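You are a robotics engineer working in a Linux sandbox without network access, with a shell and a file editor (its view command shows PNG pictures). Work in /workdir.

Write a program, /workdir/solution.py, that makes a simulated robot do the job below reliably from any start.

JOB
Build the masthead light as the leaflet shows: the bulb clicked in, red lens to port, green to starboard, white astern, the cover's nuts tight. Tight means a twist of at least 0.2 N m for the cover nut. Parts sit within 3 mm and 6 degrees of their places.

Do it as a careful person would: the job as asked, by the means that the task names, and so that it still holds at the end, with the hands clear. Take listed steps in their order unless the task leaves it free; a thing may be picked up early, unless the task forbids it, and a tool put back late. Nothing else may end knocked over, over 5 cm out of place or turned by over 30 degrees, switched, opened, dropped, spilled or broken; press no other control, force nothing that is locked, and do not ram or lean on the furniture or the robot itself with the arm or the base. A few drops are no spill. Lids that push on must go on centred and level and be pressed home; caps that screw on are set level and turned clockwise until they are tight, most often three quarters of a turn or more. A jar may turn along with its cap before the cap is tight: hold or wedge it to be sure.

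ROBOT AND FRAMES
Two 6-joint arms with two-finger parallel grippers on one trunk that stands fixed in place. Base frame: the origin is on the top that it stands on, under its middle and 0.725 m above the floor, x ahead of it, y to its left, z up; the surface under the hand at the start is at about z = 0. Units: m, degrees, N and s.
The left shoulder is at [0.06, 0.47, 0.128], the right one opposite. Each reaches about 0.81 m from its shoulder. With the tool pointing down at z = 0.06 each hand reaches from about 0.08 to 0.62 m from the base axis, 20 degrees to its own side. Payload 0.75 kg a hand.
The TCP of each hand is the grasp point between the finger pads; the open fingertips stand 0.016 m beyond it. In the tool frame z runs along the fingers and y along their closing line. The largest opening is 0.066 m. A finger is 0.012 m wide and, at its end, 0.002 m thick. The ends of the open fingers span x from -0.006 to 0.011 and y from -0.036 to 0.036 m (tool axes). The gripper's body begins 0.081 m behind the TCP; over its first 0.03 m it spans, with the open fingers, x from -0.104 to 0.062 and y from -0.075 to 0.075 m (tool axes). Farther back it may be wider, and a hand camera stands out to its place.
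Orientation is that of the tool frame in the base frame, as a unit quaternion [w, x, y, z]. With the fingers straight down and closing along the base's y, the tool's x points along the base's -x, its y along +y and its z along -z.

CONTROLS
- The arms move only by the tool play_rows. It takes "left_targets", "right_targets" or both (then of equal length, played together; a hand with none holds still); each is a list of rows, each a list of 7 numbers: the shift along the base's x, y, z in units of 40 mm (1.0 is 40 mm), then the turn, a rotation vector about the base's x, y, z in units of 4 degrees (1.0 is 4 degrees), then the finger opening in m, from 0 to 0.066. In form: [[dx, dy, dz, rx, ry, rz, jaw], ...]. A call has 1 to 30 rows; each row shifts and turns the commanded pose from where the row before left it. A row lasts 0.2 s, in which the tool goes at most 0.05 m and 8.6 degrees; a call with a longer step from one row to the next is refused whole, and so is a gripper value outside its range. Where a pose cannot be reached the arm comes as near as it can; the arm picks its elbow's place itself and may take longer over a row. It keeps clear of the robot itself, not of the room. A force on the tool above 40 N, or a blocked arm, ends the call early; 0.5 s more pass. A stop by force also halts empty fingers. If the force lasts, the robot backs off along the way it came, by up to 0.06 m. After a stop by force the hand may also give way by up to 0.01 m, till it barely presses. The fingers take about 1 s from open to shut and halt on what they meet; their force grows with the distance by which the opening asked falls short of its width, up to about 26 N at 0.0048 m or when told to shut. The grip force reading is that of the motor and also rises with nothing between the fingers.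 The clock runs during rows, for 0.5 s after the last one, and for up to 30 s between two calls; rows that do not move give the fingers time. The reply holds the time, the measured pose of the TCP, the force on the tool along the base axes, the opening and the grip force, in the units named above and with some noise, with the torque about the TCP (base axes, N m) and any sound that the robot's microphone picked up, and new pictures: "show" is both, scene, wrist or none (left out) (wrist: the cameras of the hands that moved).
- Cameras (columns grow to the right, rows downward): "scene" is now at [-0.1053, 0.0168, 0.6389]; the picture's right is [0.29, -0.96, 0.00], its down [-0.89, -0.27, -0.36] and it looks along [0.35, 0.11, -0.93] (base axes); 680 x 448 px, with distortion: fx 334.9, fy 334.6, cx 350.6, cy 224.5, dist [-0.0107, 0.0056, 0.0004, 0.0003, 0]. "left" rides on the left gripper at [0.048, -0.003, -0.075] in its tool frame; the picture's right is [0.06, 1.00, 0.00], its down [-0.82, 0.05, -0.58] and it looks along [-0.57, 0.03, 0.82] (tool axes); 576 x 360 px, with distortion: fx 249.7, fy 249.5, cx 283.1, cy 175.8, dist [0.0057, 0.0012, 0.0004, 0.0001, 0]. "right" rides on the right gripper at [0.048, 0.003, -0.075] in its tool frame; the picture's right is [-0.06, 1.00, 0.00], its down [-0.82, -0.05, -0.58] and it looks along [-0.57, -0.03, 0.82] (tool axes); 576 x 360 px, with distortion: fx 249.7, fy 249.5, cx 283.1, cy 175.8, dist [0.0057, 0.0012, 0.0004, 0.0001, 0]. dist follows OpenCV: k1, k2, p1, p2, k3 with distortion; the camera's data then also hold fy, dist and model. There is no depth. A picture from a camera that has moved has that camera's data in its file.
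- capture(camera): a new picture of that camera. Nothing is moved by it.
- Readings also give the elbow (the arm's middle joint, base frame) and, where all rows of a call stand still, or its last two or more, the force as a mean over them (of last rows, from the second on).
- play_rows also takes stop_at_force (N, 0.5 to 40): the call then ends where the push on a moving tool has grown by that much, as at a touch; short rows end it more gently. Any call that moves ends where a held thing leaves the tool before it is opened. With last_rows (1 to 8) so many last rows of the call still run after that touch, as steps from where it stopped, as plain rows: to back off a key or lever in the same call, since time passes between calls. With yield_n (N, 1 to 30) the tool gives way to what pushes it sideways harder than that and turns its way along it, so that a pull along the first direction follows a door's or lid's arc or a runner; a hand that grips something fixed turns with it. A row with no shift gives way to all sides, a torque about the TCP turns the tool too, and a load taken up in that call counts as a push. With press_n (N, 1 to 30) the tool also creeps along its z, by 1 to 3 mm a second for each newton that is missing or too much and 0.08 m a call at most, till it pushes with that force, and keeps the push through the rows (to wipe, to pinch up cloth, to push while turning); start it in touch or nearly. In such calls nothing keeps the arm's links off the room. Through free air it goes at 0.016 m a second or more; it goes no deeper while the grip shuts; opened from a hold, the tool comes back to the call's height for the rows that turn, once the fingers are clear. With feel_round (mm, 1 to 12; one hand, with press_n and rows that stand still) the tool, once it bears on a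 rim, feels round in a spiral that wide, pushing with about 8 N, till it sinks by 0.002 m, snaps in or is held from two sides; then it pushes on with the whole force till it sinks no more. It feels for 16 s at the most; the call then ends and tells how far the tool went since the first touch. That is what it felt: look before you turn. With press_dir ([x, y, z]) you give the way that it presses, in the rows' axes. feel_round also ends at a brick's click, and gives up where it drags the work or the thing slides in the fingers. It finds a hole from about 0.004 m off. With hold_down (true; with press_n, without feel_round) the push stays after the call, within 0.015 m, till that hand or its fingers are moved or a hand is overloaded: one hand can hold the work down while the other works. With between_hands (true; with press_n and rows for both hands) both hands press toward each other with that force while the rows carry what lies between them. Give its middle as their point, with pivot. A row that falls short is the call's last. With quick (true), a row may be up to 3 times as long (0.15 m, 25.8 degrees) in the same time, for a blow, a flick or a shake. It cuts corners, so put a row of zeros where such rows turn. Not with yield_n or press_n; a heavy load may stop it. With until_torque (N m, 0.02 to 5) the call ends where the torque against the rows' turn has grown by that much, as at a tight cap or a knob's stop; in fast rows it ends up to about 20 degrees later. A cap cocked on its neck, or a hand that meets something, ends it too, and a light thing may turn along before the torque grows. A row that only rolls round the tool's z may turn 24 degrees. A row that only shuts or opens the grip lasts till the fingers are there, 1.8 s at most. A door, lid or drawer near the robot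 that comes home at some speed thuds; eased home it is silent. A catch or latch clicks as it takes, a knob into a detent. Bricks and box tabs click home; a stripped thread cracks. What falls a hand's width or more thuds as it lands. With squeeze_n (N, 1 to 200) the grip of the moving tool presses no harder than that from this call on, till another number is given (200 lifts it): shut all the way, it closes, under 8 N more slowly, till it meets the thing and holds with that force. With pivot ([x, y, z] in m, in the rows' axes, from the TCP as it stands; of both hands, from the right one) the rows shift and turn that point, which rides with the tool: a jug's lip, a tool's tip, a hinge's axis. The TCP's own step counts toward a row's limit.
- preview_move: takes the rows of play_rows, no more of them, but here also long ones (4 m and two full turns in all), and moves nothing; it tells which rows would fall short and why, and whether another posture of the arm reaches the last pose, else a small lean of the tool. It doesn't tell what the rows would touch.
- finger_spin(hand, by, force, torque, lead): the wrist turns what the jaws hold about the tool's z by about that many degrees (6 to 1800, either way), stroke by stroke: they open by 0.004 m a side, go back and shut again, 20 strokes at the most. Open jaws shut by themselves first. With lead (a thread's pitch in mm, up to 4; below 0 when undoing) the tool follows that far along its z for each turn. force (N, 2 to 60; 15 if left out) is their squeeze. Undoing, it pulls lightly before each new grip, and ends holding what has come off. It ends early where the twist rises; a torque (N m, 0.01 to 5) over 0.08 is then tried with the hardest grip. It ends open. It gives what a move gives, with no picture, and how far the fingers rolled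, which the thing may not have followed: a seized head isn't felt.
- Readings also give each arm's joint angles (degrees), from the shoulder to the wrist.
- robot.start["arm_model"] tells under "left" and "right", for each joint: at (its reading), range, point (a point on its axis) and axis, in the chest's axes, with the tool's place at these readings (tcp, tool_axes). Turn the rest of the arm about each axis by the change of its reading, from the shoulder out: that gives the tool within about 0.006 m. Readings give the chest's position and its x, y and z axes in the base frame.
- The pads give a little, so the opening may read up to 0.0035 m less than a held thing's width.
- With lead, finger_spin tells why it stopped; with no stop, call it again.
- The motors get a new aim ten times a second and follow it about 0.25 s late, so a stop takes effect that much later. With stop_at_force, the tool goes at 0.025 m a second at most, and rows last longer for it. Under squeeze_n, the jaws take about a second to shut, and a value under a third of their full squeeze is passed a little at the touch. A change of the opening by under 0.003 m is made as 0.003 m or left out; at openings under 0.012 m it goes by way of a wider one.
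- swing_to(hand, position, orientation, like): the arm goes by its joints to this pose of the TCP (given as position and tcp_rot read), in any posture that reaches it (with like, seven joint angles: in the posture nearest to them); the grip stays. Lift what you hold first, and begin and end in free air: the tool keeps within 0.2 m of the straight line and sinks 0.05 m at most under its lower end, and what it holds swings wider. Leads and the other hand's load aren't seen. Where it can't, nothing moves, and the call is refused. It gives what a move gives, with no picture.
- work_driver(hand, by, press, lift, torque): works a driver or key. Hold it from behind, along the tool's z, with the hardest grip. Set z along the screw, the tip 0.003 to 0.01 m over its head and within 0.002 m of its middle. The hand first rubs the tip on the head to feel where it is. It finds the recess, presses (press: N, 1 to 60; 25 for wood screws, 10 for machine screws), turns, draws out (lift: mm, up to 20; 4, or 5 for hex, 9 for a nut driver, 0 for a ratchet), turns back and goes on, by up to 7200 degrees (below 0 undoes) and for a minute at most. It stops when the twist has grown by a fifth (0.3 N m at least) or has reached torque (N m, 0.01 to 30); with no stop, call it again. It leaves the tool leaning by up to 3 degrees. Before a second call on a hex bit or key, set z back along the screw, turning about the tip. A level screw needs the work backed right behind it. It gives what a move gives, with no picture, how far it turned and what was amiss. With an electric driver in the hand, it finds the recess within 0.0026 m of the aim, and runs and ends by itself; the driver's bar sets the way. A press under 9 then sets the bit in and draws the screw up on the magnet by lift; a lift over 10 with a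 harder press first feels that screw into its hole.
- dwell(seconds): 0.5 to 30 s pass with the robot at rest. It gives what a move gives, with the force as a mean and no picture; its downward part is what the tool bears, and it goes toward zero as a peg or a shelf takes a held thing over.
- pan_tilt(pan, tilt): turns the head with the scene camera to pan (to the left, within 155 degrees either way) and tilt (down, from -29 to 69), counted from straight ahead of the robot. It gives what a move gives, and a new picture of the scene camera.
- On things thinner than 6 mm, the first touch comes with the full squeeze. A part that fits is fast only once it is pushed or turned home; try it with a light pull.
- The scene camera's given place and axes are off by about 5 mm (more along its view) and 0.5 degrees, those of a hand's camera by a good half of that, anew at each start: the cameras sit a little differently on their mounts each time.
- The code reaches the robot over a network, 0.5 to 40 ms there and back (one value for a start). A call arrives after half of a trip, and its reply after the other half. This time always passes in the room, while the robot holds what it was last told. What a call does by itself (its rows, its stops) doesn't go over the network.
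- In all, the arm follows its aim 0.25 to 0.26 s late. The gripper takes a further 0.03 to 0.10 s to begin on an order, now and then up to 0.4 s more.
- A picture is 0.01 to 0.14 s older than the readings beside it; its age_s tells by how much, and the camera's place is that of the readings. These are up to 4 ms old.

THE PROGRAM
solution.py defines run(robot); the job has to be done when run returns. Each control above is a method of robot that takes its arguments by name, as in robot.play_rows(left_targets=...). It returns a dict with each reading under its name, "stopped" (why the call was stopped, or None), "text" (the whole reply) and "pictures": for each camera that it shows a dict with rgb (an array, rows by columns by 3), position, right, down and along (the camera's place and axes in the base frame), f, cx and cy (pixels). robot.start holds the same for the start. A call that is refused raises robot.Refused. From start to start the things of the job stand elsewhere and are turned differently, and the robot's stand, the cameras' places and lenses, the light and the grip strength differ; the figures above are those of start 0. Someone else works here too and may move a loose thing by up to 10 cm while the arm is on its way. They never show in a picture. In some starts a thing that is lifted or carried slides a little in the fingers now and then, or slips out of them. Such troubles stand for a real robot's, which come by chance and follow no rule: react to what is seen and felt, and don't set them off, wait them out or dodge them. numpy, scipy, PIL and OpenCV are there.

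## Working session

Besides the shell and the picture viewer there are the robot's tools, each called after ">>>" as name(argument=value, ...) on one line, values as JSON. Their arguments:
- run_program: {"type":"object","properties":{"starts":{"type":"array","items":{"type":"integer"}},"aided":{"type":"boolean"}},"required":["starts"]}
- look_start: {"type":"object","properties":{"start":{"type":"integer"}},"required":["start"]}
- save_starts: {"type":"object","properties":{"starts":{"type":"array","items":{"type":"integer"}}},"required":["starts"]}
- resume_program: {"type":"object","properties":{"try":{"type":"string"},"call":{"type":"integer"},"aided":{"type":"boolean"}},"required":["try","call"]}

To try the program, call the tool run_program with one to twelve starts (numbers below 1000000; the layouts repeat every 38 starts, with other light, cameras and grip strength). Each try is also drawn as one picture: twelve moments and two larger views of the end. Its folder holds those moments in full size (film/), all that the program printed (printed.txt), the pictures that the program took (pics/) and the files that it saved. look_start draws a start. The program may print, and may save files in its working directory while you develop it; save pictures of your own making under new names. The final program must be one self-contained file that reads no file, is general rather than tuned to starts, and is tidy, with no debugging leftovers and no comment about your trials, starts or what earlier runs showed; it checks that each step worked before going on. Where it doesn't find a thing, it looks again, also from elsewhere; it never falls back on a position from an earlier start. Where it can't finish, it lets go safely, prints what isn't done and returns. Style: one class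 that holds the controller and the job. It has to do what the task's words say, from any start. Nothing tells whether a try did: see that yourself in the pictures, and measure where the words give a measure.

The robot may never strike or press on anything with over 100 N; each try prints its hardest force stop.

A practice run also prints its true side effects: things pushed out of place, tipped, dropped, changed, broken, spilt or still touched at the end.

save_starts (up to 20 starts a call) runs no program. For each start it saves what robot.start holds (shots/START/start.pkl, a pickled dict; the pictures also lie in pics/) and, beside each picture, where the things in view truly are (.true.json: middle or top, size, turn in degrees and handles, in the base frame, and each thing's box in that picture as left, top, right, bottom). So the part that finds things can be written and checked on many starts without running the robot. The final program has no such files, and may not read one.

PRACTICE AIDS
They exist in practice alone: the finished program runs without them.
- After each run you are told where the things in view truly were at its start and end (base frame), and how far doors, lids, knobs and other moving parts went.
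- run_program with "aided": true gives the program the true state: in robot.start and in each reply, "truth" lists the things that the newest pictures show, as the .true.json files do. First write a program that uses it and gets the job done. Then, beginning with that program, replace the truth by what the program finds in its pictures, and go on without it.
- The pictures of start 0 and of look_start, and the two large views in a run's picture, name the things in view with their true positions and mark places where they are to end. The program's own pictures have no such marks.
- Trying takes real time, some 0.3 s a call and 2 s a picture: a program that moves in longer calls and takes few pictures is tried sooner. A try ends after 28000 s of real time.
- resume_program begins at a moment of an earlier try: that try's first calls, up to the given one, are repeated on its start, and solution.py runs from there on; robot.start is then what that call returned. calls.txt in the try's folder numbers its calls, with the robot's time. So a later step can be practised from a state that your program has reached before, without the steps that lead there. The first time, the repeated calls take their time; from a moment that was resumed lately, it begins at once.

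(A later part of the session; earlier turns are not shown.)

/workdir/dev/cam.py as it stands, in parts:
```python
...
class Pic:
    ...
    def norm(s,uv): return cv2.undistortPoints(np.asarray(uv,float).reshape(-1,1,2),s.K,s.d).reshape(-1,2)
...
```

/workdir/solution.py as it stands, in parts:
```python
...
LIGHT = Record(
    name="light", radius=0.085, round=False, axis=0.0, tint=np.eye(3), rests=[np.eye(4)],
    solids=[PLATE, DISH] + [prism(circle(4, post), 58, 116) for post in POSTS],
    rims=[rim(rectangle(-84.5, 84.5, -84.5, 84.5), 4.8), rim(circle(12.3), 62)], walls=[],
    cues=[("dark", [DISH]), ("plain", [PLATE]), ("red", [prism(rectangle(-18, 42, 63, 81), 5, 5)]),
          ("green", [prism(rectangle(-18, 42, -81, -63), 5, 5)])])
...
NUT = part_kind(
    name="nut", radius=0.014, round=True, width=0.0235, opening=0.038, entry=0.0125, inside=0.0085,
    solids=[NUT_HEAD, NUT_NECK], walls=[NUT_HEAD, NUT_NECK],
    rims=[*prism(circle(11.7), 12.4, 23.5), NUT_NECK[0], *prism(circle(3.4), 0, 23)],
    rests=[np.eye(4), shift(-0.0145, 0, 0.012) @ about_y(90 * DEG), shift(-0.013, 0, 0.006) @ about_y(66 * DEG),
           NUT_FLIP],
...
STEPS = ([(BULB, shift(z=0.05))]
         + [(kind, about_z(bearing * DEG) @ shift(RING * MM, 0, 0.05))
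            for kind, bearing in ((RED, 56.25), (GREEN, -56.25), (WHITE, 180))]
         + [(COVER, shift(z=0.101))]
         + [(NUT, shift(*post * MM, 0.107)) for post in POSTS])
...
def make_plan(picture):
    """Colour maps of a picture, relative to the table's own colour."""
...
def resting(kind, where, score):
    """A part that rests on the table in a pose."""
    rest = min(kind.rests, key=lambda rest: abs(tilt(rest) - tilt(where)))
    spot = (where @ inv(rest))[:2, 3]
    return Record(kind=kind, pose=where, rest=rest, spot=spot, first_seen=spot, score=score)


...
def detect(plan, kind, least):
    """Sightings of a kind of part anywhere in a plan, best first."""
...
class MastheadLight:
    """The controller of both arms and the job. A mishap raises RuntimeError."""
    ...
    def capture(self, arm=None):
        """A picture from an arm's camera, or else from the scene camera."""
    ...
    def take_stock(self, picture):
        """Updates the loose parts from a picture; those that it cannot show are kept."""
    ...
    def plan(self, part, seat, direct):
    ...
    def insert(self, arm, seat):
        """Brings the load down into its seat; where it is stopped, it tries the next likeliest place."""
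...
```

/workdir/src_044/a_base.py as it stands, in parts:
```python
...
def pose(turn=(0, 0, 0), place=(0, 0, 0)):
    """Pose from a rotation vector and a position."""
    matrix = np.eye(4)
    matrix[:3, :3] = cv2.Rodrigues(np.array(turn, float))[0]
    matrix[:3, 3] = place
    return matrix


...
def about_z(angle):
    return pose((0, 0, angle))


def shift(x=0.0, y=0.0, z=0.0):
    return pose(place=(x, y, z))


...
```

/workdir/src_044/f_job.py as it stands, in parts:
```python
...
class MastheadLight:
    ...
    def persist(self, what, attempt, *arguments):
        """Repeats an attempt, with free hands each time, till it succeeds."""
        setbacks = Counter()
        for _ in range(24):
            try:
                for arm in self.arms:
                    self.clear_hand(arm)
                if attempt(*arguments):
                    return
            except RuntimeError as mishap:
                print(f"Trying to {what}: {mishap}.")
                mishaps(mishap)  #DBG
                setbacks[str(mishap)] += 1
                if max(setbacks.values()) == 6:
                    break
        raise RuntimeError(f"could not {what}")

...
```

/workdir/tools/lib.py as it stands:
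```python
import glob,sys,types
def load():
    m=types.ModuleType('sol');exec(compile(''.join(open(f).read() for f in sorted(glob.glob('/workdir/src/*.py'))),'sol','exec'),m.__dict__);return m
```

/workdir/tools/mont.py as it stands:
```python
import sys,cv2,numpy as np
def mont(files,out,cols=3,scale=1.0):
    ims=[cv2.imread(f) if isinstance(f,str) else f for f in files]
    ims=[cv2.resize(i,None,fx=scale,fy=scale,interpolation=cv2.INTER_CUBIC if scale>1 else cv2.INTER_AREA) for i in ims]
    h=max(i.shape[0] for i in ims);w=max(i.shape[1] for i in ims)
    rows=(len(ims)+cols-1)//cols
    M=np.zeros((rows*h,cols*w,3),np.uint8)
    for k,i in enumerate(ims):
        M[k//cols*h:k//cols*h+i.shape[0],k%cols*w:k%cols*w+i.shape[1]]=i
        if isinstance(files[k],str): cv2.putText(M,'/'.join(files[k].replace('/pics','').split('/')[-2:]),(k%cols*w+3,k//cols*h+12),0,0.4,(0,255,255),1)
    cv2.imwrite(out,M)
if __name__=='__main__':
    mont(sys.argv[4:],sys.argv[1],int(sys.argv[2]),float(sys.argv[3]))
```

```bash
cd /workdir; ls; ls tools dev; cat tools/t_plan.py | head -50; tail -60 runs/045_start173/calls.txt | cut -c1-200
```

```text
__pycache__
dev
final_036.py
final_045.py
pics
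runs
shots
solution.py
src
src_035
src_042
src_044
start0
tools
view
dev:
ba.py
cam.py
core1.py
dbg.py
drops.py
fitk.py
geo.py
kba.py
kin.py
lib0.py
lib1.py
x1.py
x2.py
x3.py
x_nut.py

tools:
build.sh
ed.py
exp.py
final.py
fing.py
fing2.py
geom.py
geom2.py
jm.py
jt.py
lib.py
mont.py
old.py
pics.py
refit.py
rep.py
rm.py
rv.py
seq.py
slides.py
span.py
sum.sh
summ.py
t_cam.py
t_cam2.py
t_cam3.py
t_cov.py
t_det.py
t_fix.py
t_insp.py
t_lens.py
t_load.py
t_nut.py
t_plan.py
t_rec.py
t_sc.py
t_scene.py
t_sel.py
t_sel2.py
t_sel3.py
t_sel4.py
t_sel5.py
tr.sh
yaws.py
import sys,json,pickle,time,os;sys.path.insert(0,'/workdir');sys.path.insert(0,'/workdir/tools')
import solution as S;from solution import *
S.say=lambda *a:None
ims=[]
for s in map(int,sys.argv[1:]):
    st=pickle.load(open(f'shots/{s}/start.pkl','rb'));tr=json.load(open(f'shots/{s}/pics/000_scene.true.json'))['things']
    j=MastheadLight(Record(start=st,capture=lambda camera:st));t0=time.time();p=j.capture();j.light=detect(make_plan(p),LIGHT,.4)[0];j.take_stock(p);o='%d %.1fs'%(s,time.time()-t0);t0=time.time()
    H=with_parts(j.fixtures,[j.light]+j.loose);ims.append(cv2.applyColorMap((np.sqrt(H.clip(0,.3)/.3)*255).astype(np.uint8),cv2.COLORMAP_TURBO).transpose(1,0,2)[::-1,::-1].copy())
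    for k,seat in STEPS:
        F=[f for f in j.loose if f.kind is k];o+=' |'+k.name[0]
        if not F:o+=' MISS';continue
        f=F[0];d=min([norm(f.spot-t['centre'][:2]) for t in tr if t['name'].endswith(k.name)]+[1]);j.can_reach=lambda *a:True;leg=j.plan(f,j.light.pose@seat,True)
        for h in j.hemmed_in():
            if h.kind is not k:l=j.plan(h,j.light.pose@STEPS[-1][1],False);o+=' HEM(%s %s%.1f)'%(h.kind.name,l.arm.side[0],l.cost)
        o+=' %.2f%s%s %s%.1f'%(f.score,'L'*f.rest,' FALSE%s'%(f.spot*100).round() if d>.04 else '',leg.arm.side[0],leg.cost)
        l=180-tilt(f.pose@leg.grasp)/DEG
        if l>1:o+='/%.0f'%l
        j.loose=[x for x in j.loose if x is not f];j.fitted.append(Record(kind=k,pose=j.light.pose@seat))
    print(o,'%.1fs'%(time.time()-t0))
from mont import mont
mont(ims[:6],'view/m.png',3,1)
795 1297.1 s play_rows
796 1297.8 s swing_to
797 1298.7 s play_rows
798 1298.7 s capture
799 1303.1 s play_rows
800 1306.8 s play_rows
801 1307.5 s swing_to
802 1307.5 s capture
803 1314.1 s play_rows
804 1314.8 s swing_to
805 1314.8 s capture
806 1321.5 s play_rows
807 1322.2 s swing_to
808 1322.2 s capture
809 1331.7 s play_rows
810 1332.4 s swing_to
811 1337.8 s play_rows
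812 1338.5 s swing_to
813 1338.5 s capture
814 1347.2 s play_rows
815 1347.9 s swing_to
816 1347.9 s capture
817 1353.3 s play_rows
818 1354.1 s swing_to
819 1357.2 s play_rows
820 1357.9 s swing_to
821 1357.9 s capture
822 1365.7 s play_rows
823 1366.4 s swing_to
824 1366.4 s capture
825 1375.3 s play_rows
826 1376.0 s swing_to
827 1376.0 s capture
828 1386.1 s play_rows
829 1386.8 s swing_to
830 1386.8 s capture
831 1396.7 s play_rows
832 1397.8 s play_rows
833 1398.5 s swing_to
834 1398.6 s capture
835 1405.5 s play_rows
836 1406.2 s swing_to
837 1406.2 s capture
838 1416.3 s play_rows
839 1417.0 s swing_to
840 1417.0 s capture
841 1424.8 s play_rows
842 1425.5 s swing_to
843 1425.5 s capture
844 1432.2 s play_rows
845 1432.9 s swing_to
846 1432.9 s capture
847 1441.9 s play_rows
848 1442.6 s swing_to
849 1442.6 s capture
850 1447.7 s play_rows
851 1448.4 s swing_to
852 1448.4 s capture
853 1465.6 s play_rows
854 1466.3 s swing_to
```

```bash
cd /workdir; cat > tools/t_post.py <<'E'
import sys,json,pickle,time,os;sys.path.insert(0,'/workdir');sys.path.insert(0,'/workdir/tools')
import solution as S;from solution import *
S.say=lambda *a:None
s=int(sys.argv[1])
st=pickle.load(open(f'shots/{s}/start.pkl','rb'))
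j=MastheadLight(Record(start=st,capture=lambda camera:st));p=j.capture();j.light=detect(make_plan(p),LIGHT,.4)[0];j.take_stock(p)
j.loose=[];j.fitted=[Record(kind=k,pose=j.light.pose@seat) for k,seat in STEPS[:-1]]
j.can_reach=lambda *a:True
for x,y in ((0.006,0.068),(0.02,0.042),(0.0,0.08),(0.04,0.06),(0.06,0.03),(0.07,0),(0.05,-0.05),(0,-0.07),(-0.03,0.08),(0.0,0.1)):
    o='%.3f %.3f'%(x,y)
    for r,rest in enumerate(NUT.rests):
        for yaw in ((0,) if r in (0,3) else (0,1,2.5,4.5)):
            f=resting(NUT,shift(x,y)@about_z(yaw)@rest,0.8)
            leg=j.plan(f,j.light.pose@STEPS[-1][1],True)
            o+=' |%d %s%.1f'%(r,leg.arm.side[0],leg.cost)
    print(o)
E
python tools/t_post.py 21; sed -n 1,108p src/a_base.py; ls runs/045_start173/pics | tail -30
```

```text
0.006 0.068 |0 linf |1 linf |1 linf |1 linf |1 linf |2 linf |2 linf |2 linf |2 linf |3 linf
0.020 0.042 |0 linf |1 linf |1 linf |1 linf |1 linf |2 linf |2 linf |2 linf |2 linf |3 linf
0.000 0.080 |0 l4.1 |1 linf |1 l10.5 |1 linf |1 linf |2 linf |2 l4.4 |2 linf |2 linf |3 linf
0.040 0.060 |0 l4.1 |1 linf |1 l4.3 |1 linf |1 linf |2 linf |2 l3.6 |2 linf |2 linf |3 linf
0.060 0.030 |0 r7.6 |1 linf |1 linf |1 linf |1 linf |2 linf |2 linf |2 linf |2 linf |3 linf
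0.070 0.000 |0 l4.1 |1 r4.6 |1 linf |1 linf |1 linf |2 r4.2 |2 linf |2 linf |2 linf |3 l8.6
0.050 -0.050 |0 r4.7 |1 linf |1 linf |1 r8.9 |1 linf |2 linf |2 linf |2 r11.0 |2 linf |3 linf
0.000 -0.070 |0 linf |1 linf |1 linf |1 linf |1 linf |2 linf |2 linf |2 linf |2 r7.4 |3 linf
-0.030 0.080 |0 l4.1 |1 linf |1 linf |1 linf |1 linf |2 linf |2 l7.4 |2 linf |2 linf |3 linf
0.000 0.100 |0 l2.7 |1 l7.7 |1 l6.8 |1 l4.1 |1 linf |2 l7.2 |2 l3.5 |2 l3.6 |2 l7.1 |3 l11.7
"""Builds the masthead light: bulb, red, green and white lens, cover, three nuts.

The scene camera finds the parts. Each arm calibrates itself on the table's
texture and measures a part with its hand camera before and after gripping it.
The arm nearer to the light builds; parts that it cannot take upright are first
moved to a free spot. Lengths are in metres and angles in radians; poses are
4 x 4 matrices.
"""
from collections import Counter
from contextlib import suppress
from itertools import combinations, product
from types import SimpleNamespace as Record

import cv2
import numpy as np
from numpy.linalg import inv, norm
from scipy import ndimage
from scipy.spatial import ConvexHull
from scipy.spatial.transform import Rotation

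MM = 0.001
DEG = np.pi / 180
UP = np.array([0.0, 0.0, 1.0])


# ------------------------------------------------------------------ geometry

def pose(turn=(0, 0, 0), place=(0, 0, 0)):
    """Pose from a rotation vector and a position."""
    matrix = np.eye(4)
    matrix[:3, :3] = cv2.Rodrigues(np.array(turn, float))[0]
    matrix[:3, 3] = place
    return matrix


def about_y(angle):
    return pose((0, angle, 0))


def about_z(angle):
    return pose((0, 0, angle))


def shift(x=0.0, y=0.0, z=0.0):
    return pose(place=(x, y, z))


def nudge(step):
    """Pose from six numbers: a shift, then a rotation vector."""
    return pose(step[3:], step[:3])


def difference(goal, start):
    """Shift and rotation vector, in the outer axes, from one pose to another."""
    turn = Rotation.from_matrix(goal[:3, :3] @ start[:3, :3].T).as_rotvec()
    return np.r_[goal[:3, 3] - start[:3, 3], turn]


def doubts(shifts, turns):
    """Expected size of a pose's error, from mm and degrees."""
    return np.r_[np.ones(3) * shifts * MM, np.ones(3) * turns * DEG]


def apply(matrix, points):
    return points @ matrix[:3, :3].T + matrix[:3, 3]


def tilt(matrix):
    """Angle between a pose's z axis and the vertical."""
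    return np.arccos(np.clip(matrix[..., 2, 2], -1, 1))


def upright(matrix):
    return matrix[2, 2] > 0.9


def on_its_side(matrix):
    return abs(matrix[2, 2]) < 0.9


def ramp(values, zero, one):
    return np.clip((values - zero) / (one - zero), 0, 1)


def around(count):
    return np.arange(count) * 2 * np.pi / count


def arc(radius, angles):
    return radius * np.c_[np.cos(angles), np.sin(angles)]


def circle(radius, centre=(0, 0)):
    return arc(radius, around(24 + int(radius))) + centre


def rectangle(x0, x1, y0, y1):
    return np.array([(x0, y0), (x1, y0), (x1, y1), (x0, y1)])


def rim(outline, height):
    """Corners of a level outline that is given anticlockwise and in mm."""
    return np.array([(x, y, height) for x, y in outline]) * MM


def prism(outline, low, high):
    return np.array([rim(outline, low), rim(outline, high)])

855_left.json
855_left.png
858_left.json
858_left.png
863_right.json
863_right.png
866_right.json
866_right.png
871_left.json
871_left.png
874_left.json
874_left.png
877_left.json
877_left.png
881_left.json
881_left.png
885_left.json
885_left.png
888_left.json
888_left.png
891_left.json
891_left.png
894_left.json
894_left.png
897_left.json
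897_left.png
900_left.json
900_left.png
903_left.json
903_left.png
```

```bash
cd /workdir; cat src/c_vision.py
```

```text
# -------------------------------------------------------------------- vision
# A plan is a picture redrawn on a grid in the table's plane.

CELL = 0.002
CORNER = np.array([-0.06, -0.56])
GRID = np.dstack(np.meshgrid(CORNER[0] + CELL * np.arange(400),
                             CORNER[1] + CELL * np.arange(610), 0.0))
FINGER = np.r_[prism(rectangle(-2.5, 9.5, -0.3, 3.5), 17, 17)[0], prism(rectangle(-30, 26, 3, 36), -60, -60)[0]]


def project(picture, points):
    local = apply(inv(picture.pose), points)
    x, y = (local[..., i] / np.maximum(local[..., 2], 1e-3) for i in (0, 1))
    k1, k2, p1, p2 = picture.distortion[:4]
    square = np.minimum(x * x + y * y, 4)
    gain = 1 + k1 * square + k2 * square ** 2 + 2 * p1 * y + 2 * p2 * x
    bent = np.stack([x * gain + p2 * square, y * gain + p1 * square], -1)
    return bent * picture.focal + picture.centre


def sample(image, pixels):
    return cv2.remap(image, pixels.astype(np.float32), None, cv2.INTER_LINEAR,
                     borderMode=cv2.BORDER_REPLICATE)


def behind(corners, eye, points):
    """Which points a convex solid hides from an eye; those on its near side aren't hidden."""
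    faces = np.unique(ConvexHull(corners.reshape(-1, 3)).equations.round(6), axis=0)
    start, end = (place @ faces[:, :3].T + faces[:, 3] + 0.3 * MM for place in (eye, points))
    share = start / np.where(start == end, 1e-9, start - end)
    enters = np.where(start >= end, share, 0).max(1)
    return enters < np.where(start < end, share, 1).min(1, initial=1)


def in_sight(picture, points):
    """Which points lie inside the picture and not behind a finger."""
    pixels = project(picture, points)
    seen = np.all((pixels > 3) & (pixels < np.array(picture.image.shape[1::-1]) - 4), -1)
    for side in (-1, 1) if picture.arm else ():
        seen[seen] = ~behind((FINGER + (0, picture.width / 2, 0)) * (1, side, 1), picture.arm.camera[:3, 3],
                             apply(picture.arm.camera @ inv(picture.pose), points[seen]))
    return seen


def to_cells(points):
    return (points[..., :2] - CORNER) / CELL


def cast(picture, points):
    """Where the camera sees points against the table."""
    eye = picture.pose[:3, 3]
    return eye + (points - eye) * eye[2] / np.maximum(eye[2] - points[..., 2:], 0.01)


def draw(solids, size=GRID.shape[:2]):
    """Mask of convex solids whose corners are given in cells."""
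    mask = np.zeros(size, np.uint8)
    for corners in solids:
        cv2.fillConvexPoly(mask, cv2.convexHull(np.round(corners.reshape(-1, 2) * 16).astype(np.int32)), 1, shift=4)
    return mask


def silhouette(picture, part):
    return draw([to_cells(cast(picture, apply(part.pose, solid))) for solid in part.kind.solids]) > 0


def distance_to(mask):
    return cv2.distanceTransform((~mask).view(np.uint8), cv2.DIST_L2, 5) * CELL


def thick_parts(mask, radius):
    """What is left of a mask where a disc fits into it."""
    return distance_to(distance_to(~mask) > radius) <= radius


def disc(radius):
    return cv2.getStructuringElement(cv2.MORPH_ELLIPSE, (2 * round(radius / CELL) + 1,) * 2)


def blur(image, sigma):
    return cv2.GaussianBlur(image.astype(np.float32), (0, 0), sigma)


def make_plan(picture):
    """Colour maps of a picture, relative to the table's own colour."""
    seen = in_sight(picture, GRID)
    red, green, blue = cv2.split(sample(np.log(blur(picture.image, 0.5)), project(picture, GRID)))
    level = (red + green + blue) / 3
    table = seen & (blue - red >= np.percentile((blue - red)[seen], 60))
    warm, lime = (tone - np.median(tone[table]) for tone in (red - blue, green - (red + blue) / 2))
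    level -= np.median(level[table])
    foreign = ramp(warm + 0.2 * np.maximum(level - blur(level, 10) - 0.1, 0), 0.10, 0.21)
    plain = foreign * ramp(warm, 0.75, 0.6)
    maps = {"warm": warm, "plain": plain, "grey": plain * ramp(warm, 0.4, 0.3),
            "bright": level / 0.8, "dark": -level / 0.3, "shiny": ramp(abs(level - blur(level, 2)), 0.015, 0.05),
            "white": plain * ramp(level, 0.05, 0.35), "yellow": 4 * plain * ramp(warm, 0.30, 0.50) * (lime > 0),
            "red": ramp(red - green, 0.25, 0.55), "green": ramp(lime, 0.10, 0.30) * (green > red)}
    return Record(picture=picture, seen=seen, maps=maps, covered=blur(foreign + maps["green"], 1) > 0.7)


def match(plan, kind, rest, near, reach):
    """Best score and pose of a part, turned as given, within reach of a point."""
    where = shift(*near) @ rest
    steps = round(reach / CELL)
    score = 1.0
    for colour, solids in (kind if upright(rest) else kind.fallen).cues:
        rims = [to_cells(cast(plan.picture, apply(where, solid))) for solid in solids]
        low = np.floor(np.hstack(rims).min((0, 1))) - 4
        size = (np.ceil(np.hstack(rims).max((0, 1))) - low + 5).astype(int)
        fine = draw([(rim - low) * 3 + 1 for rim in rims], size[::-1] * 3).astype(np.float32)
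        inside = cv2.resize(fine, size, interpolation=cv2.INTER_AREA)
        outside = cv2.dilate(inside, disc(0.006)) - inside
        window = [cv2.getRectSubPix(image, size + 2 * steps, low + (size - 1) / 2)
                  for image in (plan.maps[colour], plan.seen.view(np.uint8))]
        values, seen = window[0], window[1].astype(np.float32)
        means, shares = [], []
        for mask in (inside, outside):
            shares.append(cv2.matchTemplate(seen, mask / mask.sum(), cv2.TM_CCORR))
            means.append(cv2.matchTemplate(values * seen, mask / mask.sum(), cv2.TM_CCORR)
                         / np.maximum(shares[-1], 1e-3))
        score *= np.tanh(1.5 * np.maximum(means[0] - means[1], 0.03)) * ramp(np.minimum(*shares), 0.15, 0.7)
    row, column = np.unravel_index(score.argmax(), score.shape)
    return (score.max() ** (1 / len(kind.cues)),
            shift((column - steps) * CELL, (row - steps) * CELL) @ where)


def resting(kind, where, score):
    """A part that rests on the table in a pose."""
    rest = min(kind.rests, key=lambda rest: abs(tilt(rest) - tilt(where)))
    spot = (where @ inv(rest))[:2, 3]
    return Record(kind=kind, pose=where, rest=rest, spot=spot, first_seen=spot, score=score)


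def sightings(plan, kind, near, reach):
    """The best sighting of a part near a point in each of its resting poses, best first."""
    found = []
    for rest in kind.rests:
        symmetric = kind.round and not on_its_side(rest)
        spot, span, yaws = near, reach, around(1 if symmetric else 18)
        for spread in (10, 6, 2):
            tries = [(*match(plan, kind, about_z(yaw) @ rest, spot, span), yaw) for yaw in yaws]
            score, where, yaw = max(tries, key=lambda entry: entry[0])
            spot, span = (where @ inv(rest))[:2, 3], 0.01
            yaws = [yaw] if symmetric else yaw + np.arange(-2, 3) * spread * DEG
            if score < 0.25:
                break
        found.append(resting(kind, where, score if upright(rest) else score - 0.03))
    return sorted(found, key=lambda part: -part.score)


def detect(plan, kind, least):
    """Sightings of a kind of part anywhere in a plan, best first."""
    colour = plan.maps[kind.cues[0][0]] * plan.seen
    sigma = 0.45 * kind.radius / CELL
    blobs = blur(colour, sigma) - blur(colour, 2 * sigma)
    peaks = blobs == ndimage.maximum_filter(blobs, round(1.5 * kind.radius / CELL))
    peaks &= blobs > max(0.02, 0.15 * blobs.max())
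    seeds = GRID[peaks][np.argsort(-blobs[peaks])][:40]
    found = []
    for part in sorted((sightings(plan, kind, seed[:2], 0.02 + kind.radius / 2)[0] for seed in seeds),
                       key=lambda part: -part.score):
        if part.score > least and all(norm(part.spot - other.spot) > 0.02 for other in found):
            found.append(part)
    return found


def edge_points(edges):
    """Points every 2 mm along edges, each paired with its edge's direction."""
    along = edges[:, 1] - edges[:, 0]
    counts = np.ceil(norm(along, axis=1) / (2 * MM)).astype(int)
    shares = np.concatenate([(np.arange(count) + 0.5) / count for count in counts])
    along = np.repeat(along, counts, 0)
    return np.stack([np.repeat(edges[:, 0], counts, 0) + shares[:, None] * along,
                     along / norm(along, axis=1, keepdims=True)], 1)


def outline(kind, eye):
    """The edge points of a part that an eye sees, all in the part's own frame."""
    edges = [np.stack([corners, np.roll(corners, -1, 0)], 1) for corners in kind.rims]
    for low, high in kind.walls:
        facing = np.sum(np.cross(np.roll(low, -1, 0) - low, UP) * (eye - low), 1) > 0
        edges.append(np.stack([low, high], 1)[facing != np.roll(facing, 1)])
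    points = edge_points(np.vstack(edges))
    for solid in kind.solids:
        points = points[~behind(solid, eye, points[:, 0])]
    return points


def edge_gaps(picture, edges, tint, where, pivot, span):
    """For edge points: pixels to the nearest edge in the picture, its strength, the
    point's weight, and how the pixels change when the pose is nudged about a pivot."""
    edges = edges[in_sight(picture, apply(where, edges[:, 0]))]
    if not len(edges):
        return np.zeros(0), np.zeros(0), np.zeros(0), np.zeros((0, 6))
    points = apply(where, edges[:, 0])
    pixels = project(picture, points)
    tangents = project(picture, apply(where, edges[:, 0] + MM * edges[:, 1])) - pixels
    lengths = norm(tangents, axis=1)
    tangents /= lengths[:, None] + 1e-12
    normals = tangents[:, ::-1] * (1, -1)
    slopes = np.array([np.sum((project(picture, apply(pivot @ nudge(step) @ inv(pivot), points)) - pixels) * normals, 1)
                       for step in 1e-5 * np.eye(6)]).T / 1e-5
    steps = np.arange(-round(4 * span) - 4, round(4 * span) + 5) / 2
    across = pixels[:, None] + steps[:, None] * normals[:, None]
    profile = sum(sample(picture.image, across + side * tangents[:, None]) for side in (-1, 0, 1)) / 3
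    steepness = 2 * norm(ndimage.gaussian_filter1d(profile @ np.transpose(tint), 1.2, axis=1, order=1), axis=2)
    before, middle, after = steepness[:, :-2], steepness[:, 1:-1], steepness[:, 2:]
    contrast = middle / profile[:, 1:-1].mean(2)
    merit = (middle >= np.maximum(before, after)) * np.tanh(contrast / 0.3) * np.exp(-0.5 * (steps[1:-1] / span) ** 2)
    best = np.arange(len(points)), merit.argmax(1)
    fraction = (before - after)[best] / np.minimum((before - 2 * middle + after)[best], -1e-6) / 4
    return steps[1:-1][best[1]] + fraction, ramp(contrast[best], 0.02, 0.08), np.minimum(lengths, 1), slopes


def fit(pictures, edges_from, tint, where, pivot, motions, span, amounts):
    """Nudges a pose about a pivot till its edges lie on those in the pictures.

    edges_from gives the edge points that an eye sees, motions the likely nudges, span
    the likely gaps in pixels, amounts how much of each motion to begin with. Returns the
    pose, the share of the edges that were found, and how much of each motion it took.
    """
    for reach in np.r_[np.geomspace(span, 1.2, 6), 1.2]:
        now = pivot @ nudge(amounts @ motions) @ inv(pivot) @ where
        found = [edge_gaps(picture, edges_from(apply(inv(now), picture.pose[:3, 3])), tint, now, pivot, reach)
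                 for picture in pictures]
        gaps, strength, lengths, slopes = (np.concatenate(column) for column in zip(*found))
        slopes = slopes @ motions.T
        for _ in range(4):
            weighted = slopes.T * lengths * strength / (1 + (gaps / (0.6 * reach)) ** 2) ** 2 / (0.6 * reach) ** 2
            step = np.linalg.solve(weighted @ slopes + np.eye(len(motions)), weighted @ gaps - amounts)
            amounts, gaps = amounts + step, gaps - slopes @ step
    support = np.sum(lengths * strength * ramp(abs(gaps), 1.4, 0.6)) / max(lengths.sum(), 20)
    return pivot @ nudge(amounts @ motions) @ inv(pivot) @ where, support, amounts


def ends_bonus(picture, kind, where):
    """Merit of a lens's ends: along its ridge, the colour should jump there and nowhere between."""
    if not kind.axis:
        return 0.0
    ridge = apply(where, kind.ridge)
    seen = in_sight(picture, ridge)
    colours = sample(picture.image, project(picture, ridge)[None])[0]
    jumps = ramp(norm(np.diff(colours, axis=0), axis=1), 15, 50) * (seen[1:] & seen[:-1])
    return 0.1 * (jumps[0] + jumps[-1]) - 0.07 * jumps[1:-1].max()


def measure(pictures, kind, where, pivot, doubt, span=4):
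    """Fits a part from several first guesses; returns the best pose and its support.

    doubt is the likely error in the pivot's axes; the part may also have turned about its axis.
    """
    axis = inv(pivot) @ where @ shift(kind.axis)
    spin = np.r_[np.cross(axis[:3, 3], axis[:3, 2]), axis[:3, 2]] * 4 * DEG * (doubt[0] > 0 and not kind.round)
    motions = np.array([motion for motion in (*np.diag(doubt), spin) if motion.any()])
    large = np.any(abs(motions) > doubts(1, 1.5), 1)
    steps = np.eye(len(motions))

    def attempt(start):
        found, support, amounts = fit(pictures, lambda eye: outline(kind, eye), kind.tint, where, pivot, motions,
                                      span, start)
        bonus = np.mean([ends_bonus(picture, kind, found) for picture in pictures])
        return Record(pose=found, support=support, amounts=amounts, merit=support + bonus - 0.018 * norm(amounts))

    starts = [0 * steps[0]] + [size * step for step in steps[large] for size in (-2.6, -1.3, 1.3, 2.6)]
    best = max(map(attempt, starts), key=lambda result: result.merit)
    if kind.axis:
        starts = best.amounts + np.outer(np.linspace(-7, 7, 14), steps[-1])
        best = max(best, *map(attempt, starts), key=lambda result: result.merit)
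    if 'D' in globals(): show(pictures, kind, where, (best.pose, best.support), pivot, doubt, span)  #DBG
    return best.pose, best.support


def recognise(picture, part):
    """Measures a part in a close picture, however it rests on the table; returns it and its support."""
    kind, plan, fits = part.kind, make_plan(picture), []
    height = 3 * (kind is COVER)  # only the cover is so large that its size shows its distance
    guesses = [guess for guess in sightings(plan, kind, part.spot, 0.025) if guess.score > 0.25]
    unmoved = match(plan, kind, shift(*-part.spot) @ part.pose, part.spot, 2 * CELL)[0]
    guesses.append(resting(kind, part.pose, max(unmoved, 0.3)))
    for guess in sorted(guesses, key=lambda guess: on_its_side(guess.pose)):
        lying, pivot = on_its_side(guess.pose), shift(*guess.spot)
        for yaw in around(10 if lying else 1):
            if not (lying and any(support > 0.7 and not on_its_side(where) for where, support, _ in fits)):
                where = pivot @ about_z(yaw) @ inv(pivot) @ guess.pose
                fits.append((*measure([picture], kind.fallen if lying else kind, where, pivot,
                                      doubts((3, 3, height), (0, 0, 7 * lying))), guess.score))
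    where, support, score = max(fits, key=lambda entry: ends_bonus(picture, kind, entry[0]) + entry[1] + 0.2 * entry[2])
    return resting(kind, where, score), support
```

```bash
cd /workdir; for d in runs/0[2-4]*; do n=$(grep -c "left the tool" $d/printed.txt 2>/dev/null); [ "$n" != "0" ] && echo "$d $n $(grep 'left the tool' $d/printed.txt | grep Trying | sed 's/Trying to //; s/: stopped in row/ r/; s/hand).*//' | tr '\n' ';') $(tail -1 $d/printed.txt | cut -c1-60)"; done; ls -d runs/0[3-4]* | wc -l; cat dev/dbg.py | head -120
```

```text
runs/027_start34 2 fit the nut r 6 (right ;fit the nut r 6 (right ; KeyError('enough')
runs/027_start37 1 fit the nut r 2 (left ; KeyError('enough')
runs/027_start7 2 fit the cover r 4 (left ;fit the nut r 4 (left ; KeyError('enough')
runs/028_start37 1 fit the nut r 4 (right ; The masthead light is built.
runs/028_start8 1 fit the nut r 4 (left ; The masthead light is built.
runs/032_start24 2 fit the nut r 6 (left ;fit the nut r 7 (left ; The masthead light is built.
runs/034_start55 1 fit the nut r 4 (left ; The masthead light is built.
runs/034_start75 1 fit the nut r 4 (left ; The masthead light is built.
runs/035_start112 1 fit the nut r 6 (left ; The masthead light is built.
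runs/035_start80 1 fit the nut r 3 (left ; The masthead light is built.
runs/035_start85 1 fit the nut r 5 (left ; The masthead light is built.
runs/039_start103 1 fit the cover r 13 (right ; The masthead light is built.
runs/039_start96 1 fit the cover r 4 (right ; The masthead light is built.
runs/039_start97 1 fit the cover r 4 (right ; The masthead light is built.
runs/039_start98 1 fit the nut r 4 (left ; The masthead light is built.
runs/040_start104 1 fit the cover r 2 (right ; The masthead light is built.
runs/040_start109 2 fit the cover r 4 (right ;fit the cover r 3 (right ; KeyError('enough')
runs/040_start110 1 fit the cover r 5 (left ; The masthead light is built.
runs/041_start148 1 fit the bulb r 2 (left ; KeyError('enough')
runs/042_start152 1 fit the cover r 5 (left ; The masthead light is built.
runs/042_start153 1 fit the nut r 6 (left ; The masthead light is built.
runs/043_start157 1 fit the nut r 4 (left ; The masthead light is built.
runs/044_start167 1 fit the nut r 4 (left ; The masthead light is built.
runs/044_start170 1 fit the nut r 6 (left ; KeyError('enough')
runs/045_start173 3 fit the cover r 4 (right ;fit the cover r 6 (left ;fit the nut r 6 (left ; Stopped: could not fit the nut. Not done: fit the nut, tight
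103


# ---- development only
import pickle, time, traceback
np.set_printoptions(precision=2, suppress=True, linewidth=250)
UNIT = np.repeat([MM, DEG], 3)
D = Record(calls=0, reply={}, lines=[], fits=[], log=[], job=None, clock=0, truth=[], pictures={})
def slim(p): return {k: (Record(camera=v.camera, side=v.side) if k == 'arm' and v else v) for k, v in vars(p).items() if k != 'image'}
def forget():
    for k in sorted(D.pictures)[:-45]: D.pictures[k] = Record(**{a: b for a, b in vars(D.pictures[k]).items() if a != 'image'})
def P(T):
    if T is None: return None
    return '(%.1f %.1f %.1f y%.1f t%.1f)' % (*T[:3, 3] / MM, np.arctan2(T[1, 0], T[0, 0]) / DEG, tilt(T) / DEG)
def say(*a):
    D.lines.append('%4d %5.0f ' % (D.calls, D.clock) + ' '.join(str(x) for x in a))
    with open('trace.txt', 'a') as f: f.write(D.lines[-1] + '\n')
def truth(part):
    c = [t for t in D.truth if t['name'].endswith(part.kind.name)]
    if not c: return 'T none'
    t = min(c, key=lambda t: norm(np.array(t['centre']) - part.pose[:3, 3]))
    return 'T %s y%s t%s foot %s' % ([round(v * 1e3) for v in t['centre']], t['yaw'], t['tilt'], t['foot_top_z'][0])
def show(pictures, kind, where, result, pivot, doubt, span):
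    D.fits.append(dict(call=D.calls, kind=kind.name, where=where, result=result, pivot=pivot, doubt=doubt, span=span, truth=D.truth,
                       pictures=[slim(p) for p in pictures]))
MAX_MISHAPS = 7
def mishaps(m):
    say('MISHAP', m, [(t['name'], t['centre'], t['yaw'], t['tilt']) for t in D.truth if t['tilt'] > 8 and 'leaf' not in t['name']]); D.bad = getattr(D, 'bad', 0) + 1
    if D.bad >= MAX_MISHAPS: raise KeyError('enough')
class Spy:
    def __init__(self, robot): self.r = robot; self.start = robot.start; self.Refused = robot.Refused
    def __getattr__(self, name):
        def call(**kw):
            r = getattr(self.r, name)(**kw); D.calls += 1; D.clock = r.get('clock', D.clock); D.truth = r.get('truth', [])
            D.log.append((name, kw, {k: ({c: {a: b for a, b in p.items() if a != 'rgb'} for c, p in v.items()} if k == 'pictures' else v) for k, v in r.items()}))
            if r.get('heard'): say('HEARD', r['heard'])
            if r.get('stopped') and 'until_torque' not in kw: say('STOPPED', r['stopped'][:150])
            return r
        return call
def run(robot):
    job = MastheadLight(Spy(robot))
    try: job.run()
    except Exception as e: say(traceback.format_exc()[-1500:] if "enough" not in str(e) else "enough"); print(repr(e)[:100])
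    finally:
        say('cpu', time.process_time())
        pickle.dump(dict(start=robot.start, log=D.log, fits=D.fits, pics={k: slim(p) for k, p in D.pictures.items()}, light=job.light and job.light.pose, head=job.head,
                         arms=[{k: v for k, v in vars(a).items() if k != 'load'} for a in job.arms]), open('dbg.pkl', 'wb'))
```

```bash
cd /workdir; cat > tools/slips.py <<'E'
import sys,pickle,glob,os;sys.path.insert(0,'/workdir')
import numpy as np
for d in sorted(glob.glob('runs/0[2-4]*')):
    if not os.path.exists(d+'/dbg.pkl') or 'left the tool' not in open(d+'/printed.txt').read(): continue
    try: L=pickle.load(open(d+'/dbg.pkl','rb'))['log']
    except Exception as e: print(d,'ERR',str(e)[:50]);continue
    kinds=[l.split('the ')[1].split(':')[0] for l in open(d+'/printed.txt') if 'left the tool' in l and l.startswith('Trying')]
    k=0
    for i,(n,kw,r) in enumerate(L):
        if 'left the tool' in (r.get('stopped') or ''):
            side='left' if 'left hand' in r['stopped'] else 'right'
            p=r[side+'_position'];p0=L[i-1][2].get(side+'_position') or L[i-2][2].get(side+'_position')
            name=kinds[min(k,len(kinds)-1)];k+=1
            before=None
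            for j in range(i,-1,-1):
                if L[j][0]=='capture' and L[j][1]['camera']=='scene': before=[t['centre'] for t in L[j][2].get('truth',[]) if t['name'].endswith(name)];break
            out=[]
            for j in range(i,len(L)):
                if L[j][0]=='capture':
                    out=[(np.round(np.array(t['centre'])*1e3).tolist(),t['tilt']) for t in L[j][2].get('truth',[]) if t['name'].endswith(name) and all(np.linalg.norm(np.array(t['centre'])-b)>0.002 for b in before or [])]
                    if out or j>i+40:break
            print(d[5:],name,side,'from',np.round(np.array(p0)*1e3),'at',np.round(np.array(p)*1e3),'rows',len(kw[side+'_targets']),r['stopped'][11:17],'->',out)
E
python tools/slips.py
```

```text
027_start34 nut right from [430. -24.  49.] at [430. -24. 190.] rows 6 row 6  -> [([440.0, -42.0, 12.0], 90)]
027_start34 nut right from [439. -27.  46.] at [440. -25. 193.] rows 6 row 6  -> []
027_start37 nut left from [363.  58. 147.] at [361.  60. 161.] rows 2 row 2  -> [([362.0, 61.0, 124.0], 0)]
027_start7 cover left from [286. -86.  30.] at [285. -85.  53.] rows 4 row 4  -> [([292.0, -73.0, 13.0], 0)]
027_start7 nut left from [368.  91. 142.] at [369.  91. 168.] rows 4 row 4  -> [([371.0, 100.0, 124.0], 0)]
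028_start37 nut right from [430.  -3.  24.] at [429.  -4.  47.] rows 4 row 4  -> [([427.0, 3.0, 12.0], 0)]
028_start8 nut left from [109. -39.  20.] at [109. -38.  41.] rows 4 row 4  -> [([105.0, -42.0, 12.0], 0)]
032_start24 nut left from [166. -50.  40.] at [165. -53. 181.] rows 6 row 6  -> [([205.0, -84.0, 12.0], 180)]
032_start24 nut left from [148. 235.  38.] at [153. 238. 141.] rows 10 row 7  -> [([147.0, 206.0, 11.0], 65)]
034_start55 nut left from [358. 297.  24.] at [355. 298.  46.] rows 4 row 4  -> [([354.0, 297.0, 12.0], 0)]
034_start75 nut left from [138.  18.  19.] at [137.  21.  42.] rows 4 row 4  -> [([139.0, 25.0, 12.0], 0)]
035_start112 nut left from [139.  28.  46.] at [138.  21. 188.] rows 6 row 6  -> [([101.0, 59.0, 12.0], 180)]
035_start80 nut left from [137.  17.  46.] at [137.  16. 119.] rows 6 row 3  -> [([137.0, 42.0, 12.0], 90)]
035_start85 nut left from [204. 185.  48.] at [203. 185. 159.] rows 6 row 5  -> [([233.0, 198.0, 12.0], 90)]
039_start103 cover right from [ 380. -220.  184.] at [ 225. -104.  186.] rows 18 row 13 -> [([240.0, -110.0, 10.0], 0)]
039_start96 cover right from [ 358. -185.   46.] at [ 358. -185.  126.] rows 6 row 4  -> [([355.0, -185.0, 10.0], 0)]
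039_start97 cover right from [ 184. -164.   46.] at [ 186. -164.  144.] rows 6 row 4  -> [([176.0, -166.0, 10.0], 0)]
039_start98 nut left from [194.  65.  22.] at [192.  67.  43.] rows 4 row 4  -> [([193.0, 70.0, 12.0], 0)]
040_start104 cover right from [158. -78. 190.] at [141. -77. 190.] rows 2 row 2  -> [([139.0, -71.0, 10.0], 0)]
040_start109 cover right from [580. -43. 121.] at [579. -44. 137.] rows 5 row 4  -> []
040_start109 cover right from [601.  13. 160.] at [605.  11. 195.] rows 4 row 3  -> []
040_start110 cover left from [139. 119.  47.] at [140. 120. 180.] rows 6 row 5  -> [([137.0, 121.0, 10.0], 0)]
041_start148 bulb left from [325.  60. 106.] at [320.  69.  76.] rows 2 row 2  -> [([353.0, -2.0, 68.0], 90)]
042_start152 cover left from [148. -46.  45.] at [149. -48. 162.] rows 6 row 5  -> [([137.0, -59.0, 10.0], 0)]
042_start153 nut left from [224. 123.  44.] at [225. 123. 186.] rows 6 row 6  -> [([153.0, 74.0, 11.0], 65)]
043_start157 nut left from [263.  -4.  19.] at [263.  -3.  42.] rows 4 row 4  -> [([253.0, -1.0, 12.0], 0)]
044_start167 nut left from [141.  26.  24.] at [141.  28.  46.] rows 4 row 4  -> [([136.0, 23.0, 12.0], 0)]
044_start170 nut left from [134.  28.  40.] at [135.  24. 184.] rows 6 row 6  -> [([20.0, 42.0, 12.0], 180)]
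```

```bash
cd /workdir; cat tools/span.py; cat tools/rv.py | head -60; cat tools/build.sh; cat dev/drops.py | head -60
```

```text
"""span.py RUN n0 n1 [cols]: sheet of the pictures of an unaided try between two picture numbers"""
import sys,glob,cv2,numpy as np
d=glob.glob('/workdir/runs/'+sys.argv[1])[0];t0,t1=map(float,sys.argv[2:4]);cols=int(sys.argv[4]) if len(sys.argv)>4 else 3
ims=[]
for f in sorted(glob.glob(d+'/pics/*.png'),key=lambda f:int(f.split('/')[-1].split('_')[0])):
    n=int(f.split('/')[-1].split('_')[0])
    if t0<=n<=t1:
        im=cv2.resize(cv2.imread(f),(576,360));cv2.putText(im,f'{n}',(4,18),0,.6,(0,255,255),2);ims.append(im)
while len(ims)%cols: ims.append(np.zeros_like(ims[0]))
cv2.imwrite('/workdir/view/m.png',np.vstack([np.hstack(ims[i:i+cols]) for i in range(0,len(ims),cols)]));print(len(ims))
"""run viewer: python tools/rv.py RUN [first last] -> view/m.png with the edge fits"""
import sys,json,pickle,time,glob,os;sys.path.insert(0,'/workdir/tools')
import lib;S=lib.load();globals().update({k:v for k,v in S.__dict__.items() if k[0]!='_'})
np.set_printoptions(precision=2,suppress=True,linewidth=200)
UNIT=np.repeat([MM,DEG],3)
class Run:
    def __init__(s,name):
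        s.dir=sorted(glob.glob(f'/workdir/runs/*{name}'))[-1]
        s.__dict__.update(pickle.load(open(s.dir+'/dbg.pkl','rb')))
        files=[f for f in sorted(glob.glob(s.dir+'/pics/*.png'),key=lambda f:int(os.path.basename(f).split('_')[0])) if not os.path.basename(f).startswith('000')]
        calls=[(i+1,c) for i,e in enumerate(s.log) for c in e[2].get('pictures',{})]
        s.files={i:f for (i,c),f in zip(calls[::-1],files[::-1])}
    def rgb(s,call): return cv2.imread(s.files[call])[...,::-1].copy()
    def picture(s,d):
        p=Record(**d);p.rgb=s.rgb(d['call']);p.image=p.rgb.astype(np.float32)+12;return p
KINDS={k.name:k for k in (LIGHT,BULB,RED,GREEN,WHITE,COVER,NUT)}
def overlay(p,kind,poses,size=330,label='',gamma=0.6):
    pts=project(p,apply(poses[-1],np.vstack([s.reshape(-1,3) for s in kind.solids])))
    c=(pts.min(0)+pts.max(0))/2;w=min(max(np.ptp(pts,axis=0).max()*1.4,50),400);k=size/w
    M=np.array([[k,0,size/2-k*c[0]],[0,k,size/2-k*c[1]]])
    im=cv2.warpAffine((255*(p.rgb/255)**gamma).astype(np.uint8),M,(size,size),flags=cv2.INTER_CUBIC)
    for T,col in zip(poses[::-1],[(255,0,255),(0,255,255)]):
        for q in [apply(T,outline(kind,apply(inv(T),p.pose[:3,3]))[:,0])]:
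            for u,ok in zip(project(p,q)*k+M[:,2],in_sight(p,q)):
                if ok: cv2.circle(im,tuple(int(v) for v in np.round(u*16)),14 if col[0] else 6,col,-1,cv2.LINE_AA,4)
    cv2.putText(im,label,(3,13),0,.42,(0,0,0),3);cv2.putText(im,label,(3,13),0,.42,(255,255,0),1)
    return im
def sheet(ims,cols=4,out='/workdir/view/m.png'):
    ims=ims+[np.zeros_like(ims[0])]*(-len(ims)%cols)
    cv2.imwrite(out,np.vstack([np.hstack(ims[i:i+cols]) for i in range(0,len(ims),cols)])[...,::-1])
if __name__=='__main__':
    r=Run(sys.argv[1]);a,b=(int(v) for v in (sys.argv[2:4] or (0,9999)))
    ims=[overlay(r.picture(f['pictures'][-1]),KINDS[f['kind']],[f['where'],f['result'][0]],label='%d %s %.2f'%(f['call'],f['kind'],f['result'][1])) for f in r.fits if a<=f['call']<=b and (len(sys.argv)<5 or sys.argv[4] in f['kind'])]
    sheet(ims[:16])
#!/bin/bash
cd /workdir
if [ "$1" = final ]; then cat src/*.py | grep -v '#DBG' > solution.py; else cat src/*.py dev/dbg.py > solution.py; fi
python -m py_compile solution.py && wc -l solution.py

class Dropper(MastheadLight):
    def run(self):
        self.prepare()
        self.look_for([k for k, _ in STEPS])
        rng = np.random.default_rng(int(self.light.pose[0, 3] * 1e7))
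        todo = list(self.loose)
        for part in todo:
            try:
                seat = next(self.light.pose @ s for k, s in STEPS if k is part.kind)
                arm = self.pick([part], seat).arm
                h = rng.uniform(0.05, 0.15)
                tool = self.tool(arm)
                self.move(arm, within_reach(arm, shift(z=0.025) @ tool, FULL_REACH), 0.01)
                self.move(arm, within_reach(arm, shift(z=h - 0.02) @ tool))
                arm.jaw = part.kind.width + 0.006; arm.load = None
                self.move(arm, within_reach(arm, shift(z=h + 0.03) @ tool), 0.015)
                self.set_jaw(arm, 0.04); self.rise(arm); self.robot.dwell(seconds=2)
                self.capture()
                say('DROP', part.kind.name, '%.0f' % (h / MM), P(part.pose), truth(part))
            except RuntimeError as e:
                say('MISHAP', e)
                for a in self.arms: self.clear_hand(a)
        for a in self.arms: self.park(a)
        self.capture()
        for t in list(D.truth):
            if t['tilt'] > 8 and any(w in t['name'] for w in ('lens', 'nut', 'led', 'cover')):
                try:
                    spot = np.array(t['centre'][:2])
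                    for height, roll in ((0.19, 0), (0.1, 70), (0.07, -40)):
                        arm = self.hover(spot, height + (0.03 if 'lens' in t['name'] else 0), roll * DEG)
                        self.capture(arm)
                        say('LOOK', t)
                        if norm(spot - self.light.spot) < 0.13: break
                except RuntimeError as e: say('MISHAP', e)
MastheadLight = Dropper
```

```bash
cd /workdir; python - <<'E'
import glob,json,numpy as np,cv2
d='runs/045_start173/pics/'
c=[]
for f in glob.glob(d+'*_left.json')+glob.glob(d+'*_right.json')+glob.glob(d+'*_scene.json'):
    if 'true' in f: continue
    j=json.load(open(f));n=int(f.split('/')[-1].split('_')[0])
    if 'position' not in j: continue
    p=np.array([0.006,0.06,0.01])-j['position']
    x,y,z=(p@j[k] for k in('right','down','along'))
    if z>0 and abs(x/z)<1 and abs(y/z)<.62 and n>600: c.append((round(z,3),f,round(x/z*j['f']+j['cx']),round(y/z*j['f']+j['cy']),np.round(j['position'],2)))
c.sort(key=lambda e:e[0])
seen=[];ims=[]
for e in c:
    if any(np.linalg.norm(e[4]-s)<0.03 for s in seen): continue
    seen.append(e[4]);print(e)
    im=cv2.imread(e[1].replace('.json','.png'));ims.append(cv2.resize(im,(576,360)))
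ims=ims[:4]
while len(ims)%2: ims.append(0*ims[0])
cv2.imwrite('view/m.png',np.vstack([np.hstack(ims[i:i+2]) for i in range(0,len(ims),2)]))
E
```

```text
(np.float64(0.193), 'runs/045_start173/pics/659_left.json', 71, 327, array([0.11, 0.3 , 0.1 ]))
(np.float64(0.225), 'runs/045_start173/pics/783_left.json', 293, 49, array([-0.01,  0.11,  0.26]))
(np.float64(0.245), 'runs/045_start173/pics/649_left.json', 116, 250, array([0.11, 0.3 , 0.16]))
(np.float64(0.333), 'runs/045_start173/pics/903_left.json', 505, 182, array([-0.02,  0.43,  0.26]))
(np.float64(0.35), 'runs/045_start173/pics/841_left.json', 236, 175, array([0.2 , 0.12, 0.3 ]))
(np.float64(0.366), 'runs/045_start173/pics/900_left.json', 333, 181, array([0.15, 0.23, 0.31]))
(np.float64(0.396), 'runs/045_start173/pics/858_left.json', 91, 231, array([0.41, 0.16, 0.3 ]))
(np.float64(0.407), 'runs/045_start173/pics/830_right.json', 350, 245, array([ 0.31, -0.03,  0.31]))
(np.float64(0.42), 'runs/045_start173/pics/881_left.json', 194, 239, array([0.3 , 0.25, 0.31]))
(np.float64(0.452), 'runs/045_start173/pics/888_left.json', 106, 270, array([0.22, 0.51, 0.31]))
(np.float64(0.614), 'runs/045_start173/pics/819_scene.json', 327, 328, array([-0.1 ,  0.01,  0.65]))
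```

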